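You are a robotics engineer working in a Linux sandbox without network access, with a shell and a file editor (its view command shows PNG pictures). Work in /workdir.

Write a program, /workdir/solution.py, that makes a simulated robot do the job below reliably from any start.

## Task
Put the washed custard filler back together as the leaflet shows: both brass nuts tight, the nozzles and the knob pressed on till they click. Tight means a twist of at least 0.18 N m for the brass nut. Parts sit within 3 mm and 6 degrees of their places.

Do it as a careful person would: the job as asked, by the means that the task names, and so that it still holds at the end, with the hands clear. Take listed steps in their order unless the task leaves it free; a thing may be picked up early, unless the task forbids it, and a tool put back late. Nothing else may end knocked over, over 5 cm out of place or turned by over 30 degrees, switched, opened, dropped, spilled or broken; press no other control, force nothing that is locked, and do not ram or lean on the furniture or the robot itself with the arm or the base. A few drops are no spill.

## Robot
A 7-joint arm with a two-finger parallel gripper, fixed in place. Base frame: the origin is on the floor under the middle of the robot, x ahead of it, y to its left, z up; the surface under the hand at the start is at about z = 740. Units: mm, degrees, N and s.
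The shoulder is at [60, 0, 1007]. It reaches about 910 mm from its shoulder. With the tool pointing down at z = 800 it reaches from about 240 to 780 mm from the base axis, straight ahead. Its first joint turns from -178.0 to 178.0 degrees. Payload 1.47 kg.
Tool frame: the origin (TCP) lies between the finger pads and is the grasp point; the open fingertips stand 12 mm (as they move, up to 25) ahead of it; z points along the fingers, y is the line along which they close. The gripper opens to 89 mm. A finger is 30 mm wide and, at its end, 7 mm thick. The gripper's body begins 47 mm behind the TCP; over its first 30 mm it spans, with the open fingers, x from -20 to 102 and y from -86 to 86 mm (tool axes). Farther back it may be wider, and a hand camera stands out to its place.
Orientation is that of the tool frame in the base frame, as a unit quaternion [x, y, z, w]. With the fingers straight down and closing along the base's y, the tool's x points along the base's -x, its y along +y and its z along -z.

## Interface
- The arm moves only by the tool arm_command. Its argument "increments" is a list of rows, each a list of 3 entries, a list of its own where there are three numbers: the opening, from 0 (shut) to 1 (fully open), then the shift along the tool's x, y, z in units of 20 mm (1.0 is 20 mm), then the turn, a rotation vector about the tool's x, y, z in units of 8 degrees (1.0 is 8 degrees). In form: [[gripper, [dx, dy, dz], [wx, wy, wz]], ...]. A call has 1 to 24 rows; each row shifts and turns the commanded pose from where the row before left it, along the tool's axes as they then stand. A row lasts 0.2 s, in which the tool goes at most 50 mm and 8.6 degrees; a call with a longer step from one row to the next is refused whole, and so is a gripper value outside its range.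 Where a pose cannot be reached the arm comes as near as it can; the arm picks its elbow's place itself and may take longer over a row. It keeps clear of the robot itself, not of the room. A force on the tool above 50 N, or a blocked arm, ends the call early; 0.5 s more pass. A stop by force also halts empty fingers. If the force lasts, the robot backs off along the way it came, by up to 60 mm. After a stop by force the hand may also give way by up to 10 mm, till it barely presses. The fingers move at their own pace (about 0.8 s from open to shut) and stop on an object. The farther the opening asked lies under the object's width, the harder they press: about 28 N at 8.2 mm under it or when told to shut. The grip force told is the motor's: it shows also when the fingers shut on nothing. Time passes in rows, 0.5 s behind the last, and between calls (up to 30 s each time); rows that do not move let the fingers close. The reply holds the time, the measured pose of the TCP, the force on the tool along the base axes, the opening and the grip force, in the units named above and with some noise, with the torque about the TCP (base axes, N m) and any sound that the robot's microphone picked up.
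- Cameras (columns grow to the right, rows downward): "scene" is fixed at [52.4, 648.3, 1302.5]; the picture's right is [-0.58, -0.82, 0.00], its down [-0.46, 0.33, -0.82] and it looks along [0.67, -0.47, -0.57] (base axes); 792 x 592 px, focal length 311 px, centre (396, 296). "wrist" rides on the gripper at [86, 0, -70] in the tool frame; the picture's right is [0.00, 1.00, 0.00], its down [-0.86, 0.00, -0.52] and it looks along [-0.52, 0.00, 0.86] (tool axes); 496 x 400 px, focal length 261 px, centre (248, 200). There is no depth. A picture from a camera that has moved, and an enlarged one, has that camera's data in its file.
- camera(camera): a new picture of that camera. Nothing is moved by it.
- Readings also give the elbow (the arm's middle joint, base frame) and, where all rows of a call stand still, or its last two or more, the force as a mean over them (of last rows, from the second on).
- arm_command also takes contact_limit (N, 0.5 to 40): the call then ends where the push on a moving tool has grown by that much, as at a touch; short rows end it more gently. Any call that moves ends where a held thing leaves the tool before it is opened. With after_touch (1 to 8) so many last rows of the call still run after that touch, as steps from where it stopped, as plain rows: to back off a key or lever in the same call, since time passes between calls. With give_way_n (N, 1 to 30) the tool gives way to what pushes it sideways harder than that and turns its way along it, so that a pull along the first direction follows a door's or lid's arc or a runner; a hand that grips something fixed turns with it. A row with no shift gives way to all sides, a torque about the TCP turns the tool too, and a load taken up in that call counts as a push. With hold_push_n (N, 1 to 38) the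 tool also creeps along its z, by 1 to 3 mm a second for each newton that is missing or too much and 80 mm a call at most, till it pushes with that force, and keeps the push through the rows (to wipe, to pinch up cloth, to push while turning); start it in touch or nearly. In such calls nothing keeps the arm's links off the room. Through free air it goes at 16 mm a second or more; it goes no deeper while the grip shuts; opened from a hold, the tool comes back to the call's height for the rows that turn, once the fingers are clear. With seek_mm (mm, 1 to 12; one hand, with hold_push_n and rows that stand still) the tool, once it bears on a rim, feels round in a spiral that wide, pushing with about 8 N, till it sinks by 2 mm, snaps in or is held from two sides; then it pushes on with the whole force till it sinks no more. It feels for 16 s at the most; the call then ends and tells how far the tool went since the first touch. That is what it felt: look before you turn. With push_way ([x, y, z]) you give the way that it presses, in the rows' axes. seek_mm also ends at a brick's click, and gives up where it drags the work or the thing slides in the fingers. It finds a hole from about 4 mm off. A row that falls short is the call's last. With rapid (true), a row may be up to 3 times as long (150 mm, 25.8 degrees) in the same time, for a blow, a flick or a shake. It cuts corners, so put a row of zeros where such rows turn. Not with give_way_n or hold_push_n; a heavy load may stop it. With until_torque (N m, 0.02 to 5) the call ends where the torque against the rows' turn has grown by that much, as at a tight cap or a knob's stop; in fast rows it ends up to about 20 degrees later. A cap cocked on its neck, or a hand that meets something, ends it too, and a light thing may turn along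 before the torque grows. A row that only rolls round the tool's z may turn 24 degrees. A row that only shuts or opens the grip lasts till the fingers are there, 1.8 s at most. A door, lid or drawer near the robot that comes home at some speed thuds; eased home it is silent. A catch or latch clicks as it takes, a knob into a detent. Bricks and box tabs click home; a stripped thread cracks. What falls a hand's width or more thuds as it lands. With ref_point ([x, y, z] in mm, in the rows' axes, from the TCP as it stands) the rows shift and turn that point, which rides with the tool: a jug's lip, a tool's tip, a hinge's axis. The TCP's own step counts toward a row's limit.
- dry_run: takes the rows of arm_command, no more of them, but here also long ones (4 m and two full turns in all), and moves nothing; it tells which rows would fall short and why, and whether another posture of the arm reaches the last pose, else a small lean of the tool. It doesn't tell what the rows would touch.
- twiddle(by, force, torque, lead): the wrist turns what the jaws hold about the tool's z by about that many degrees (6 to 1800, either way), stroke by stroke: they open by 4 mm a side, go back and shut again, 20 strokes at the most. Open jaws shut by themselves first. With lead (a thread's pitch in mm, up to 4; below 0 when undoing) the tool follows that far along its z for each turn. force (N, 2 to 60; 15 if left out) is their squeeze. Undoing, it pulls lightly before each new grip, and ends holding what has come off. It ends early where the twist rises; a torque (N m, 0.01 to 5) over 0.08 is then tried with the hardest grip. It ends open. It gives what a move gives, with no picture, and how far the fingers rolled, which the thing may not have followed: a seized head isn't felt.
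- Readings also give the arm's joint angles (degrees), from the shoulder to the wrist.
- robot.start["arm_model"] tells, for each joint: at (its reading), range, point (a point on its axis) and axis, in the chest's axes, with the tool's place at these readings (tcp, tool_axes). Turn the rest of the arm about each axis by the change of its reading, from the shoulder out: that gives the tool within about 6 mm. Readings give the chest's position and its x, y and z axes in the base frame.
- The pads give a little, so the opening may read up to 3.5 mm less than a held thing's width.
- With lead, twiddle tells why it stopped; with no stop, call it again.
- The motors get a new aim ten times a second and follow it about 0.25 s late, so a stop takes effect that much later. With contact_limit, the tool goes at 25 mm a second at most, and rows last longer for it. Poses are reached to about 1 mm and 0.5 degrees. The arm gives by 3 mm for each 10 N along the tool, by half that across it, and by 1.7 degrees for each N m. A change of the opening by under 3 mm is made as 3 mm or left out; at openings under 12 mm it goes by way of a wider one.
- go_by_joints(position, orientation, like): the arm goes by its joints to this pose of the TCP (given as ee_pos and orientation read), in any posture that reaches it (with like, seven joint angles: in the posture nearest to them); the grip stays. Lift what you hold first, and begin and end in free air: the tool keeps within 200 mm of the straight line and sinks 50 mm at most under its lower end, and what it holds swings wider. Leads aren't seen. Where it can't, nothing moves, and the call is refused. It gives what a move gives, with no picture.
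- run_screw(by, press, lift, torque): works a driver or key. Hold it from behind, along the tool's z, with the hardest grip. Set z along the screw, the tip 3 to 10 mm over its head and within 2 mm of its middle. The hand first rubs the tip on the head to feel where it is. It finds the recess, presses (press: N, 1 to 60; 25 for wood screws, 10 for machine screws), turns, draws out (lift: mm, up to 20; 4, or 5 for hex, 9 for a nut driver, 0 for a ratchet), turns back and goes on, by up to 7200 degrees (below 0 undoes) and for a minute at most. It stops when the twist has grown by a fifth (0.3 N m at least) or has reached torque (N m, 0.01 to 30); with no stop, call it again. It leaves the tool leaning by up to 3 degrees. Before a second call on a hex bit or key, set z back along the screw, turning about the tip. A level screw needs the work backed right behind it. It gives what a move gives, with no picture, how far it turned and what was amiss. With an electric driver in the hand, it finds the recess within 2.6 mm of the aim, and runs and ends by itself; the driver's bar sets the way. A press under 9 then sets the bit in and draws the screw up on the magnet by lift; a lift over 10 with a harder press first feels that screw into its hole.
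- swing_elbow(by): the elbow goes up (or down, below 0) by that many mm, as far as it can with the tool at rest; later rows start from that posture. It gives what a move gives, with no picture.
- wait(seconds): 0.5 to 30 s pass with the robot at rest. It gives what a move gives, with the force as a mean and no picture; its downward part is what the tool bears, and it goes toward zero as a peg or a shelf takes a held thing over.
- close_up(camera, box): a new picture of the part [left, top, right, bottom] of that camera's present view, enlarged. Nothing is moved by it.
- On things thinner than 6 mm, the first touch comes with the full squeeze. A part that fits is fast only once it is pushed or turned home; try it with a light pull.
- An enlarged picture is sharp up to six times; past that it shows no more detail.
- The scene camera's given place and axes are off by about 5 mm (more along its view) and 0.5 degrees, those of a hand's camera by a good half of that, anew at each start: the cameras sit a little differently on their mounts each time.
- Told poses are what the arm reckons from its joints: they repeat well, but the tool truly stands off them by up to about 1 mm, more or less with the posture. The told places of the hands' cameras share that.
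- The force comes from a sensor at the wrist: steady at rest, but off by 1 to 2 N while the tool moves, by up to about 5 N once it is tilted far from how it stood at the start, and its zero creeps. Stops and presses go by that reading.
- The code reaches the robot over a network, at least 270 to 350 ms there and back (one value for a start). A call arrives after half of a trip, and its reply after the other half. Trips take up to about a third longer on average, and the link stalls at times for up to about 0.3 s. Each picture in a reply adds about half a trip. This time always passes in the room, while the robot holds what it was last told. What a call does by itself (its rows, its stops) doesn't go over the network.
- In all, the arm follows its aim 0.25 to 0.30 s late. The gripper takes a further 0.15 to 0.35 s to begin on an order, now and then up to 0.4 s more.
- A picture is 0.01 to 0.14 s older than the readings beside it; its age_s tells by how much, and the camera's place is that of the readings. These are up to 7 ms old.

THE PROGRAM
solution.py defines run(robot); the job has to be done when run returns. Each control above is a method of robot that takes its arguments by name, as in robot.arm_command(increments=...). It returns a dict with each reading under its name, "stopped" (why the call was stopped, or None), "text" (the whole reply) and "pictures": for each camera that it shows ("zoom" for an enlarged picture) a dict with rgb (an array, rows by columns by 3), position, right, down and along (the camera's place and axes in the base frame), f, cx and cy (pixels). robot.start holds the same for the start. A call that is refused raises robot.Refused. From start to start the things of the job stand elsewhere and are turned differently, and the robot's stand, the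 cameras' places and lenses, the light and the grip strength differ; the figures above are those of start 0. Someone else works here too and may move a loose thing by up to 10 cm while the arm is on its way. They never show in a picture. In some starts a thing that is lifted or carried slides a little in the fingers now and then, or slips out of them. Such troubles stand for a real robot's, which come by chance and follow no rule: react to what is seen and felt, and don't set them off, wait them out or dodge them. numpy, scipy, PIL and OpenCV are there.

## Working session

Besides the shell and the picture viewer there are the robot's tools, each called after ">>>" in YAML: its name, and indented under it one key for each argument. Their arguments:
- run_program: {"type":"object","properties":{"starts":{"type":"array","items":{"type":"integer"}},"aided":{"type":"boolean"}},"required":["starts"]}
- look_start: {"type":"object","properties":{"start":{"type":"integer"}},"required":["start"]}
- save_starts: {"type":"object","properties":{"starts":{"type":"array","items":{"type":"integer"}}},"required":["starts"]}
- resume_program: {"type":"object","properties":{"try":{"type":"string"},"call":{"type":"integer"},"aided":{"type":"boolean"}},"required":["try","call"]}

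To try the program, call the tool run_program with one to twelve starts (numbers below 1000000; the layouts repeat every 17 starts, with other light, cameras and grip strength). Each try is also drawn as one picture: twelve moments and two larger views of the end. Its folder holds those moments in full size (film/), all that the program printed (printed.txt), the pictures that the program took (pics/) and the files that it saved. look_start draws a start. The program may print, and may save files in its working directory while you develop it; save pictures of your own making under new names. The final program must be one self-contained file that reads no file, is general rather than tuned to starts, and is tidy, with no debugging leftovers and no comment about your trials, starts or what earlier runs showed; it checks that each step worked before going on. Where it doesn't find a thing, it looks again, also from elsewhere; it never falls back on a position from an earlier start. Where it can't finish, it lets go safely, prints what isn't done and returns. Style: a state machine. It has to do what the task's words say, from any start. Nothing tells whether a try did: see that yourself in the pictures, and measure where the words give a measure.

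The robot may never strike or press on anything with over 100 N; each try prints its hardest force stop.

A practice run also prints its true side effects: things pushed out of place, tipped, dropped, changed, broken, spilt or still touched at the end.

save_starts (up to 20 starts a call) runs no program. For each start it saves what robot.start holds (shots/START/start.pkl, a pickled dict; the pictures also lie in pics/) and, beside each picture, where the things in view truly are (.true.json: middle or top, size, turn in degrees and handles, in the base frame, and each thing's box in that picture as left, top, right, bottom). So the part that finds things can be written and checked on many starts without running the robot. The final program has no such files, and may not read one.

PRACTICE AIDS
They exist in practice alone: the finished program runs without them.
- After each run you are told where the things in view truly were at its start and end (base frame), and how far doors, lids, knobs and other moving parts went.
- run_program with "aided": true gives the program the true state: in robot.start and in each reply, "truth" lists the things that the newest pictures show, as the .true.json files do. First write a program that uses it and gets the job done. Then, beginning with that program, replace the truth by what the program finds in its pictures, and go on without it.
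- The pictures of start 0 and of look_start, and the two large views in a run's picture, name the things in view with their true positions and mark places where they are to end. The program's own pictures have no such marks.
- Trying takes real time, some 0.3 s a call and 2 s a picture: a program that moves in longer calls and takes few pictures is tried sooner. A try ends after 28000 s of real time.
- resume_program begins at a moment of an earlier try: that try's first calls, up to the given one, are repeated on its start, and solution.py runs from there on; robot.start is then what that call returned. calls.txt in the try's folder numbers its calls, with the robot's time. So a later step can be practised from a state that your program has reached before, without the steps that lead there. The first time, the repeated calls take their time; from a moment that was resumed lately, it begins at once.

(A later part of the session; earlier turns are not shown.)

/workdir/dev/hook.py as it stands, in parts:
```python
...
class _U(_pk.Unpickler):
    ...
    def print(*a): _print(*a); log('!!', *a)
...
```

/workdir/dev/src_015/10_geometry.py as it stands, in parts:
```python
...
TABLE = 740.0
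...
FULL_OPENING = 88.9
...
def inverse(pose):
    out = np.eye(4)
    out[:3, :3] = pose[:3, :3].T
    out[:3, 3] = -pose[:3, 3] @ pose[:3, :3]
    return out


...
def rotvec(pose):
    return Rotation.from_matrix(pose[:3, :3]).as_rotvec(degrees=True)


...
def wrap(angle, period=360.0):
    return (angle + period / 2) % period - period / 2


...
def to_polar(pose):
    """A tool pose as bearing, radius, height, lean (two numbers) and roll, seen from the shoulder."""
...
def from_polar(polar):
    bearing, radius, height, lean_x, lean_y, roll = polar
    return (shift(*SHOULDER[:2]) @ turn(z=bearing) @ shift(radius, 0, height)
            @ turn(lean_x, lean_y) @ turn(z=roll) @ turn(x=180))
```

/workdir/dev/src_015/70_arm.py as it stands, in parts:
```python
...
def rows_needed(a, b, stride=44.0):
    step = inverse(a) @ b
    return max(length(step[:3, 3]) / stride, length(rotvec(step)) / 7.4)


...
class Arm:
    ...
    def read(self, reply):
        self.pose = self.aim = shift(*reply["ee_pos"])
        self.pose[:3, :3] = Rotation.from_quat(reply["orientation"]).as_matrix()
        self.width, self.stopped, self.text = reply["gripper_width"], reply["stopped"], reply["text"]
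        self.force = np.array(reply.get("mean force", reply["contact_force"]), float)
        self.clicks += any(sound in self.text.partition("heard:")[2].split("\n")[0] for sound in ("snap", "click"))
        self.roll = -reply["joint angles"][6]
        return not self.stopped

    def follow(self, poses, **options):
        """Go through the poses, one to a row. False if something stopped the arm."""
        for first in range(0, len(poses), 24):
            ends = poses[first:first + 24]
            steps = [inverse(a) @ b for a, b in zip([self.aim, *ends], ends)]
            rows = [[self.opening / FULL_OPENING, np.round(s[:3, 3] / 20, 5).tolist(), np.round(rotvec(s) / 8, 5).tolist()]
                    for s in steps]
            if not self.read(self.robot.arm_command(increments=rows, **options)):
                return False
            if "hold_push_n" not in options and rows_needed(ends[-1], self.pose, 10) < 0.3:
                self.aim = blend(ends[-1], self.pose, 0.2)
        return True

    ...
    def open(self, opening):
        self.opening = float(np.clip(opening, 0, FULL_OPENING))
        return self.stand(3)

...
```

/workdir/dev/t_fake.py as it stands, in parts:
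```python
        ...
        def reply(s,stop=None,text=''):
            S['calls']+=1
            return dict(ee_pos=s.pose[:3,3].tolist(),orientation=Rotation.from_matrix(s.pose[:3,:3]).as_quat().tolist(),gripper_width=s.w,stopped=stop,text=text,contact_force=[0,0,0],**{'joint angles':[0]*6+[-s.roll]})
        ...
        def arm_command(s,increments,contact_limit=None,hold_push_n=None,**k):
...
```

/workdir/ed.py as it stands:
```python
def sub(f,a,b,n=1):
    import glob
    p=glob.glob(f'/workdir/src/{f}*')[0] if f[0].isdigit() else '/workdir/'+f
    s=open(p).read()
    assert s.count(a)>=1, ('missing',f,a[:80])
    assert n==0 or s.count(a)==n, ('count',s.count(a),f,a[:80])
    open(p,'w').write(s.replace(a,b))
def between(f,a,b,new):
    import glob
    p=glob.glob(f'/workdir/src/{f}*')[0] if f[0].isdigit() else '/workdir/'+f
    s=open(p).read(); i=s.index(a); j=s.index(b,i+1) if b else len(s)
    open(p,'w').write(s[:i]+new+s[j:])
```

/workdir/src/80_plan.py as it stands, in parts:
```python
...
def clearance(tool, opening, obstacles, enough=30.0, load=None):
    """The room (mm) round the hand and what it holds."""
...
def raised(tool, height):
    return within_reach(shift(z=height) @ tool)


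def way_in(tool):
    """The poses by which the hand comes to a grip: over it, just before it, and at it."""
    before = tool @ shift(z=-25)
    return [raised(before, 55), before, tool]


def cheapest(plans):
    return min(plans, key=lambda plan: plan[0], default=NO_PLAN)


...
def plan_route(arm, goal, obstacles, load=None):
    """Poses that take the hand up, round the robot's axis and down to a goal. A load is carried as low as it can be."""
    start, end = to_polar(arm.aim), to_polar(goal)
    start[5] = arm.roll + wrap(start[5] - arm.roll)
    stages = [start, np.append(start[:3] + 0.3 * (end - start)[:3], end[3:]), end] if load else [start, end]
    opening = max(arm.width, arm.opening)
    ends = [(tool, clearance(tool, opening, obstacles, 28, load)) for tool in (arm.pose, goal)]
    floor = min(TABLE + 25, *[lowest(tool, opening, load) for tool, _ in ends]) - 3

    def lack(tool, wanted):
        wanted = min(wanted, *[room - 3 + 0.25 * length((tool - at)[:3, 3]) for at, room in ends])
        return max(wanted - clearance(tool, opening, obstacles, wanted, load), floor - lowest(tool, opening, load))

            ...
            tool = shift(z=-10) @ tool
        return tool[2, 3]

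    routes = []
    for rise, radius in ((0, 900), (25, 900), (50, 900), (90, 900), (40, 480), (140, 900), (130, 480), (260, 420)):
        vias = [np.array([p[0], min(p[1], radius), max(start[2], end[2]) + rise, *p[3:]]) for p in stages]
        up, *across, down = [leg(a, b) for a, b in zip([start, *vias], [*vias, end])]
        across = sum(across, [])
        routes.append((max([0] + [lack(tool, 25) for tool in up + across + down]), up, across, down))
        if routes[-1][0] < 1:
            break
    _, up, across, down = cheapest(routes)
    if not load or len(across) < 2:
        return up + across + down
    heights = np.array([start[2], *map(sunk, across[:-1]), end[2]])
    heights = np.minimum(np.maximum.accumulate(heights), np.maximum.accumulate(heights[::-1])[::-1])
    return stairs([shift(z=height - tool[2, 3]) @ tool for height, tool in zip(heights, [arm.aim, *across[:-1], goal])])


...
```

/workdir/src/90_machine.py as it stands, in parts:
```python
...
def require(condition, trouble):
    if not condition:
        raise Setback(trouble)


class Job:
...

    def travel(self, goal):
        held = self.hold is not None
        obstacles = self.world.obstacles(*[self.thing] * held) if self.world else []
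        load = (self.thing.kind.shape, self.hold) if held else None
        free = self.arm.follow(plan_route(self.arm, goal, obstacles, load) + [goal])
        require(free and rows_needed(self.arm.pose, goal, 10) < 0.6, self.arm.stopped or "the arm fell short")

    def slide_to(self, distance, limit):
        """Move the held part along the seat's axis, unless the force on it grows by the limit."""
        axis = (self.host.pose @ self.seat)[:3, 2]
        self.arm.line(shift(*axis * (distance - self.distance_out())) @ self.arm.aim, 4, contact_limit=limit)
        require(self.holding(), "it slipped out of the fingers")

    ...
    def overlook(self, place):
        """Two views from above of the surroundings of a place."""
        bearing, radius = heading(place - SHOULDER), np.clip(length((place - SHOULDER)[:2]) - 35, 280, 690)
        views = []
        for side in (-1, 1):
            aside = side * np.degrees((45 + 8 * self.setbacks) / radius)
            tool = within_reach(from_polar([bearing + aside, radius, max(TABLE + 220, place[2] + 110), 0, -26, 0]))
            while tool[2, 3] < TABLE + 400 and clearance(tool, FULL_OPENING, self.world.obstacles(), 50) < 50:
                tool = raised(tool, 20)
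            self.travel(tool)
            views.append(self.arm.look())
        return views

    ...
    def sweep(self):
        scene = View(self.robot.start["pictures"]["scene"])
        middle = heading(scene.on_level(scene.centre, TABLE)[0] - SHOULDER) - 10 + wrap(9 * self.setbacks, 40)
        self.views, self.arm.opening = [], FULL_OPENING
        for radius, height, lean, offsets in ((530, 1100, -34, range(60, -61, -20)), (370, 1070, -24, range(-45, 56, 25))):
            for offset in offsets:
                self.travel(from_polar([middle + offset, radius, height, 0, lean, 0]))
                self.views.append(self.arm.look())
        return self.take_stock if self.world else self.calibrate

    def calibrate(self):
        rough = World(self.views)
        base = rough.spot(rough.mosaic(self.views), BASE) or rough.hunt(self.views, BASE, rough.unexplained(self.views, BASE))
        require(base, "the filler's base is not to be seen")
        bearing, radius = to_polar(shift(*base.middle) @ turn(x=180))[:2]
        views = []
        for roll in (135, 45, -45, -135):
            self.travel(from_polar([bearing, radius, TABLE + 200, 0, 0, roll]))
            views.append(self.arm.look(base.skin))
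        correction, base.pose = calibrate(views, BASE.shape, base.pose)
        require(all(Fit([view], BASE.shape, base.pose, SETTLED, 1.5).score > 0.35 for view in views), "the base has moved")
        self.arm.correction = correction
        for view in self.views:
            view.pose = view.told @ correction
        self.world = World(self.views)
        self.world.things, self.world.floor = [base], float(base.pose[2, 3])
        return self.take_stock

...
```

```bash
cd /workdir && grep -h -i "dry\|would" runs/017*/log.txt runs/018*/log.txt runs/017*/printed.txt | cut -c1-600 | head -20; echo; cut -c1-330 runs/018*/log.txt | head -40
```

```text
dry None None would fall short: row 1, 2, 3, 4 (row 1: the arm would meet the robot's body; short by 16.0 mm and 6.0 degrees; another posture of the arm reaches the last pose)
dry None None would fall short: row 1, 2, 3, 4 (row 1: the arm would meet the robot's body; short by 7.0 mm and 2.0 degrees; another posture of the arm reaches the last pose)
   #173 t345.8 arm_command[4]  p[229.1, 365.1, 934.0] F[-0.2, -0.4, 0.0] T[0.05, -0.04, -0.01] w88.8 g0.0 J7 175,32,-116,136,34,60,-24,-74,58,1267 :: out of reach, approached as far as the arm can: row 1 (row 1: the arm would meet the robot's body; short by 7.0 mm and 2.0 degrees)
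   #174 t346.8 arm_command[10]  p[229.1, 365.5, 938.3] F[-0.1, -0.3, 0.2] T[0.04, -0.02, 0.0] w88.8 g0.1 J7 176,33,-117,136,34,61,-24,-75,58,1266 :: out of reach, approached as far as the arm can: row 1 (row 1: the arm would meet the robot's body; short by 30.0 mm and 0.0 degrees)
   #176 t349.1 arm_command[13]  p[229.1, 365.6, 938.3] F[-0.1, -0.3, 0.2] T[0.05, -0.02, 0.0] w88.8 g0.1 J7 175,33,-117,135,34,61,-24,-75,58,1266 :: out of reach, approached as far as the arm can: row 1 (row 1: the arm would meet the robot's body; short by 44.0 mm and 0.0 degrees)
   #178 t351.3 arm_command[7]  p[229.1, 365.6, 938.3] F[0.0, -0.2, 0.0] T[0.03, -0.01, 0.0] w88.8 g0.1 J7 175,33,-117,135,34,61,-24,-75,58,1266 :: out of reach, approached as far as the arm can: row 1 (row 1: the arm would meet the robot's body; short by 44.0 mm and 0.0 degrees)
   #180 t353.5 arm_command[12]  p[229.1, 365.6, 938.3] F[-0.1, -0.2, 0.0] T[0.03, -0.02, 0.0] w88.8 g0.1 J7 175,33,-117,135,34,61,-24,-75,58,1266 :: out of reach, approached as far as the arm can: row 1 (row 1: the arm would meet the robot's body; short by 44.0 mm and 0.0 degrees)
   #182 t355.8 arm_command[18]  p[229.1, 365.6, 938.3] F[0.0, -0.3, 0.0] T[0.04, -0.01, -0.01] w88.8 g0.0 J7 175,33,-117,135,34,61,-24,-75,58,1266 :: out of reach, approached as far as the arm can: row 1 (row 1: the arm would meet the robot's body; short by 44.0 mm and 0.0 degrees)
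   #184 t358.0 arm_command[23]  p[229.1, 365.6, 938.3] F[-0.1, -0.2, 0.1] T[0.03, -0.02, 0.0] w88.8 g0.2 J7 175,33,-117,135,34,61,-24,-75,58,1266 :: out of reach, approached as far as the arm can: row 1 (row 1: the arm would meet the robot's body; short by 44.0 mm and 0.0 degrees)
   #186 t360.3 arm_command[24]  p[229.1, 365.6, 938.3] F[0.1, -0.2, 0.0] T[0.03, 0.0, 0.0] w88.8 g0.0 J7 175,33,-117,135,34,61,-24,-75,58,1266 :: out of reach, approached as far as the arm can: row 1 (row 1: the arm would meet the robot's body; short by 44.0 mm and 0.0 degrees)

   #170 t345.3 go_by_joints[0] {'position': [223.4, 374.4, 1029.9], 'orientation': [0.85, 0.52, 0.0, 0.0], 'like': [66.42, 0.0, 0.0, 100.0, 0.0, 70.0, 3.75]} p[223.5, 374.4, 1030.7] F[0.1, -0.2, 0.0] T[0.02, 0.0, -0.01] w39.1 g0.1 J7 65,-14,2,121,0,73,4,51,-16,1304 :: 
   #171 t347.3 arm_command[6]  p[257.7, 315.9, 998.7] F[0.1, -0.4, 0.5] T[0.02, 0.01, 0.0] w88.8 g0.0 J7 60,-40,-2,155,-2,38,1,-12,-127,1267 :: 
   #172 t351.6 arm_command[12]  p[-114.3, 326.1, 1070.6] F[0.0, -0.2, 0.2] T[0.02, -0.03, -0.03] w88.8 g0.0 J7 146,-44,-21,142,-22,57,18,212,-78,1251 :: 
   #173 t356.1 arm_command[18]  p[282.2, 610.4, 979.4] F[0.0, -0.3, -0.1] T[0.04, -0.02, -0.01] w88.8 g0.0 J7 94,46,-46,59,32,86,-104,80,238,1184 :: 
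   #174 t359.7 arm_command[14]  p[137.9, 289.8, 979.9] F[0.2, -0.1, -0.1] T[0.0, 0.01, 0.0] w88.8 g0.0 J7 118,-44,-35,145,-24,74,23,167,-136,1249 :: 
   #175 t364.6 arm_command[20]  p[510.1, 259.5, 978.1] F[-0.1, -0.3, -0.1] T[0.04, -0.04, -0.01] w88.8 g0.1 J7 86,18,-64,103,17,69,78,114,111,1278 :: 
   #176 t368.8 arm_command[13]  p[699.7, -112.7, 977.7] F[0.1, -0.1, 0.3] T[0.01, 0.01, -0.01] w88.8 g0.0 J7 30,29,-50,94,30,49,-18,229,52,1246 :: 
   #177 t373.7 arm_command[16]  p[297.8, -284.6, 1068.7] F[0.2, -0.1, 0.1] T[0.01, 0.01, -0.01] w88.8 g0.1 J7 3,-53,-36,140,-41,67,33,-148,-40,1216 :: 
   #178 t376.3 arm_command[9]  p[302.1, -140.2, 978.8] F[-0.2, -0.3, 0.1] T[0.05, -0.04, -0.01] w88.8 g0.1 J7 14,-49,-34,147,-26,78,26,-120,-75,1232 :: 
   #179 t382.0 arm_command[24]  p[483.6, 218.8, 979.3] F[-0.1, -0.6, 0.1] T[0.07, -0.04, -0.03] w88.8 g0.0 J7 120,-31,-88,113,-16,68,-96,181,-102,1259 :: 
   #180 t384.0 arm_command[6]  p[457.9, 333.5, 978.9] F[-0.1, -0.5, 0.0] T[0.07, -0.03, -0.03] w88.8 g0.2 J7 145,-42,-94,103,-23,71,-115,253,-70,1223 :: 
   #181 t386.4 arm_command[15]  p[384.4, 468.3, 980.1] F[-0.3, -0.4, 0.1] T[0.05, -0.05, -0.02] w88.8 g0.0 J7 175,-56,-92,88,-44,84,-54,306,33,1172 :: out of reach, approached as far as the arm can: row 7 (row 7: joint 1 at its end (1 is at the shoulder); short by 33.0 mm and 7.0 degrees)
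FAIL (80, 650, 980, 0, 0, 0) the arm fell short
   #182 t390.3 arm_command[15]  p[458.2, 334.2, 979.2] F[-0.1, -0.2, 0.2] T[0.02, -0.03, -0.01] w88.8 g0.0 J7 154,-32,-99,102,-32,75,23,227,-24,1252 :: 
   #183 t393.1 arm_command[10]  p[173.1, 309.1, 980.1] F[0.1, -0.7, 0.0] T[0.09, 0.01, -0.01] w88.8 g0.1 J7 128,-44,-47,139,-32,77,29,201,-117,1241 :: 
!! left 7 t 393.1 real 59 cpu 1
```

View /workdir/start0/pics/000_scene.png

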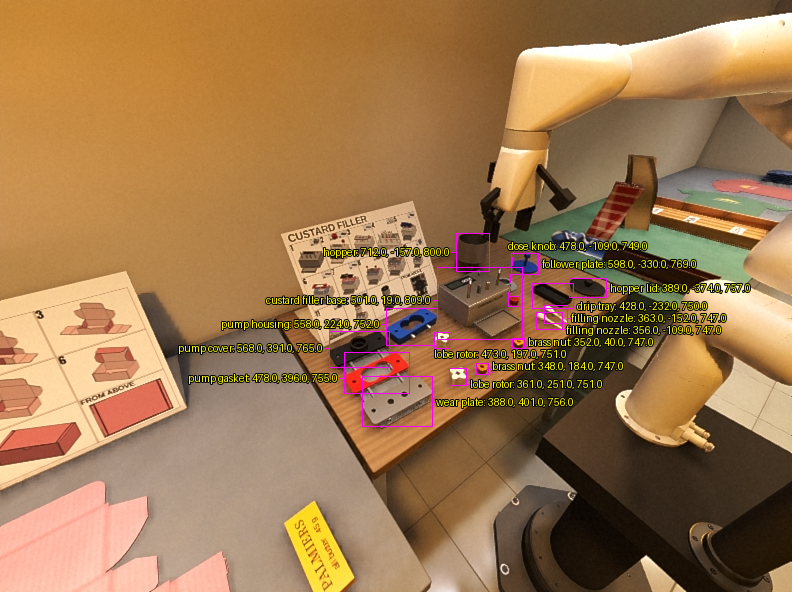

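```bash
cd /workdir && cp -r src dev/src_018 && cat > /tmp/e.py <<'EOF'
from ed import *
# --- route preference
sub('80',"""        routes.append((max([0] + [lack(tool, 25) for tool in up + across + down]), up, across, down))
        if routes[-1][0] < 1:
            break
""","""        worst = max([0] + [lack(tool, 25) for tool in up + across + down])
        routes.append((worst + len(routes), up, across, down))
        if cheapest(routes)[0] < len(routes):
            break
""")
# --- arm
sub('70',"""        self.roll = -reply["joint angles"][6]
        return not self.stopped
""","""        self.joints = np.array(reply["joint angles"], float)
        return not self.stopped and "out of reach" not in self.text

    def rows(self, poses):
        steps = [inverse(a) @ b for a, b in zip([self.aim, *poses], poses)]
        return [[self.opening / FULL_OPENING, *np.round([step[:3, 3] / 20, rotvec(step) / 8], 5).tolist()]
                for step in steps]

    def can_follow(self, poses):
        return "fall short" not in self.robot.dry_run(increments=self.rows(poses[::-len(poses) // 24][::-1]))["text"]

    def unwind(self, pose):
        \"\"\"Go to a pose close by and bring the elbow back in line with the tool, in steps that keep the tool steady.\"\"\"
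        bearing, *_, roll = to_polar(pose)
        place, orientation = pose[:3, 3].tolist(), Rotation.from_matrix(pose[:3, :3]).as_quat().tolist()
        for joints in np.linspace(self.joints, [bearing, 0, 0, 100, 0, 70, -roll], 4)[1:]:
            self.read(self.robot.go_by_joints(position=place, orientation=orientation, like=joints.tolist()))
""")
sub('70',"""            steps = [inverse(a) @ b for a, b in zip([self.aim, *ends], ends)]
            rows = [[self.opening / FULL_OPENING, np.round(s[:3, 3] / 20, 5).tolist(), np.round(rotvec(s) / 8, 5).tolist()]
                    for s in steps]
            if not self.read(self.robot.arm_command(increments=rows, **options)):""","""            if not self.read(self.robot.arm_command(increments=self.rows(ends), **options)):""")
sub('80',"start[5] = arm.roll + wrap(start[5] - arm.roll)","start[5] = wrap(start[5] + arm.joints[6]) - arm.joints[6]")
between('90',"    def travel(self, goal):","    def slide_to",'''    def travel(self, goal, slack=0.6):
        """Go to a pose, clear of all known things. The arm may end `slack` times 10 mm or 7 degrees short of it."""
        arm, held = self.arm, self.hold is not None
        obstacles = self.world.obstacles(*[self.thing] * held) if self.world else []
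        load = (self.thing.kind.shape, self.hold) if held else None
        route = plan_route(arm, goal, obstacles, load)
        if not arm.can_follow(route + [raised(goal, -80)]):
            arm.unwind(in_the_clear(raised(arm.pose, 60), arm.width, obstacles, load))
            route = plan_route(arm, goal, obstacles, load)
        arm.follow(route + [goal])
        require(not arm.stopped and rows_needed(arm.pose, goal, 10) < slack, arm.stopped or "the arm fell short")

''')
sub('80',"def way_in(tool):",'''def in_the_clear(tool, opening, obstacles, load=None):
    """The pose raised until there is ample room round the hand."""
    while tool[2, 3] < TABLE + 400 and clearance(tool, opening, obstacles, 50, load) < 50:
        tool = raised(tool, 20)
    return tool


def way_in(tool):''')
sub('90',"""            while tool[2, 3] < TABLE + 400 and clearance(tool, FULL_OPENING, self.world.obstacles(), 50) < 50:
                tool = raised(tool, 20)
            self.travel(tool)
""","""            self.travel(in_the_clear(tool, FULL_OPENING, self.world.obstacles()), slack=8)
""")
sub('90',"self.travel(from_polar([middle + offset, radius, height, 0, lean, 0]))","self.travel(from_polar([middle + offset, radius, height, 0, lean, 0]), slack=8)")
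sub('90',"self.travel(from_polar([bearing, radius, TABLE + 200, 0, 0, roll]))","self.travel(from_polar([bearing, radius, TABLE + 200, 0, 0, roll]), slack=3)")
EOF
PYTHONPATH=. python3 /tmp/e.py; grep -n "fall short\|reached\|dry" runs/017*/calls.txt | head -5 | cut -c1-200; grep -l "out of reach" runs/*/log.txt; python3 - <<'EOF'
import pickle
R=pickle.load(open('/tmp/hunt_res.pkl','rb'))
for r in R: print(r[0],r[1],round(r[2],1),r[3],r[4],r[5], round(2*r[3][0]+r[3][1],2) if r[3] else '')
EOF
```

```text
170:170 342.4 s dry_run
172:172 344.0 s dry_run
runs/016_start21/log.txt
runs/016_start24/log.txt
runs/017_start24/log.txt
runs/018_start24/log.txt
0 se knob 2.2 (1.02, 0.5, 68) [0] [2] 2.54
1 ip tray 2.7 (0.88, 0.82, 10) [13] [2] 2.58
2 r plate 211.4 (0.65, 0.52, 132) [34] [2] 1.82
3 e rotor 78.9 (0.53, 0.37, 84) [90, 0] [2, 1] 1.43
4 housing 0.6 (0.85, 0.7, 0) [90] [2] 2.4
5  gasket 1.4 (1.01, 0.66, 150) [31] [2] 2.68
6 p cover 0.6 (1.05, 0.61, 1) [0] [2] 2.71
7 ass nut 1.3 (1.02, 0.69, 176) [0, 0] [2, 1] 2.73
8 ass nut 1.9 (1.12, 0.61, 13) [0, 0] [2, 2] 2.85
9  nozzle 0.9 (0.78, 0.67, 96) [96, 96] [2, 2] 2.23
10 hopper 1.6 (0.55, 0.63, 90) [90] [2] 1.73
11 r plate 1.5 (1.1, 0.68, 16) [16] [2] 2.88
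12 per lid 4.9 (1.22, 0.7, 177) [180] [2] 3.14
13 se knob 2.0 (0.89, 0.84, 179) [0] [2] 2.62
14 ip tray 803.4 (0.47, 0.63, 2) [90] [2] 1.57
15 r plate 4.2 (1.07, 0.81, 179) [180] [2] 2.95
16 e rotor 5.3 (1.03, 0.55, 17) [0, 0] [2, 1] 2.61
17 e rotor 304.6 (0.51, 0.37, 122) [180, 0] [0, 0] 1.39
18 housing 1.6 (0.86, 0.71, 6) [83] [2] 2.43
19  gasket 1.0 (0.93, 0.74, 21) [22] [2] 2.6
20 p cover 1.1 (0.92, 0.6, 30) [31] [2] 2.44
21 ass nut 1.7 (0.53, 0.41, 170) [0, 0] [2, 0] 1.47
22  nozzle 3.0 (0.67, 0.59, 97) [96, 96] [0, 2] 1.93
23  nozzle 2.0 (0.79, 0.64, 98) [96, 96] [2, 1] 2.22
24 hopper 1.3 (1.06, 0.72, 0) [0] [2] 2.84
25 r plate 3.4 (0.98, 0.7, 12) [13] [2] 2.66
26 per lid 2.8 (1.04, 0.79, 1) [0] [2] 2.87
27 se knob 1.7 (0.86, 0.59, 177) [0] [2] 2.31
28 ip tray 1.5 (0.91, 0.63, 11) [12] [2] 2.45
29 r plate 235.3 (0.64, 0.34, 60) [159] [2] 1.62
30 e rotor 3.8 (0.59, 0.42, 159) [0, 0] [2, 0] 1.6
31 e rotor 2.8 (0.53, 0.66, 177) [0, 180] [1, 2] 1.72
32 housing 5.9 (0.74, 0.45, 10) [64] [2] 1.93
33  gasket 0.9 (1.0, 0.75, 162) [16] [2] 2.75
34 p cover 1.6 (0.89, 0.54, 15) [16] [2] 2.32
35 ass nut 4.9 (1.2, 0.67, 8) [0, 0] [2, 2] 3.07
36  nozzle 2.3 (0.63, 0.6, 80) [96, 77] [0, 2] 1.86
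37  nozzle 3.1 (0.7, 0.62, 97) [96, 96] [2, 2] 2.02
38 hopper 4.5 (0.54, 0.49, 86) [87] [2] 1.57
39 r plate 3.1 (1.16, 0.77, 2) [0] [2] 3.09
40 per lid 121.3 (0.73, 0.26, 146) [16] [2] 1.72
41 se knob 3.9 (1.18, 0.44, 50) [0] [2] 2.8
42 ip tray 1.8 (0.62, 0.78, 175) [0] [2] 2.02
43 r plate 8.7 (0.43, 0.5, 175) [31] [2] 1.36
44 e rotor 3.1 (0.87, 0.64, 99) [0, 90] [1, 2] 2.38
45 e rotor 3.3 (0.89, 0.62, 102) [90, 90] [2, 2] 2.4
46 housing 2.2 (0.85, 0.64, 3) [89] [2] 2.34
47  gasket 1.6 (1.03, 0.69, 10) [8] [2] 2.75
48 p cover 1.4 (0.87, 0.53, 25) [25] [2] 2.27
49 ass nut 1.8 (1.03, 0.67, 174) [0, 0] [0, 2] 2.73
50 ass nut 1.6 (1.12, 0.63, 1) [0, 0] [2, 2] 2.87
51  nozzle 148.9 (0.53, 0.28, 107) [96, 88] [0, 2] 1.34
52 hopper 1.3 (0.5, 0.5, 90) [90] [2] 1.5
53 r plate 4.1 (1.13, 0.69, 12) [13] [2] 2.95
54 per lid 12.2 (1.0, 0.32, 155) [180] [2] 2.32
```

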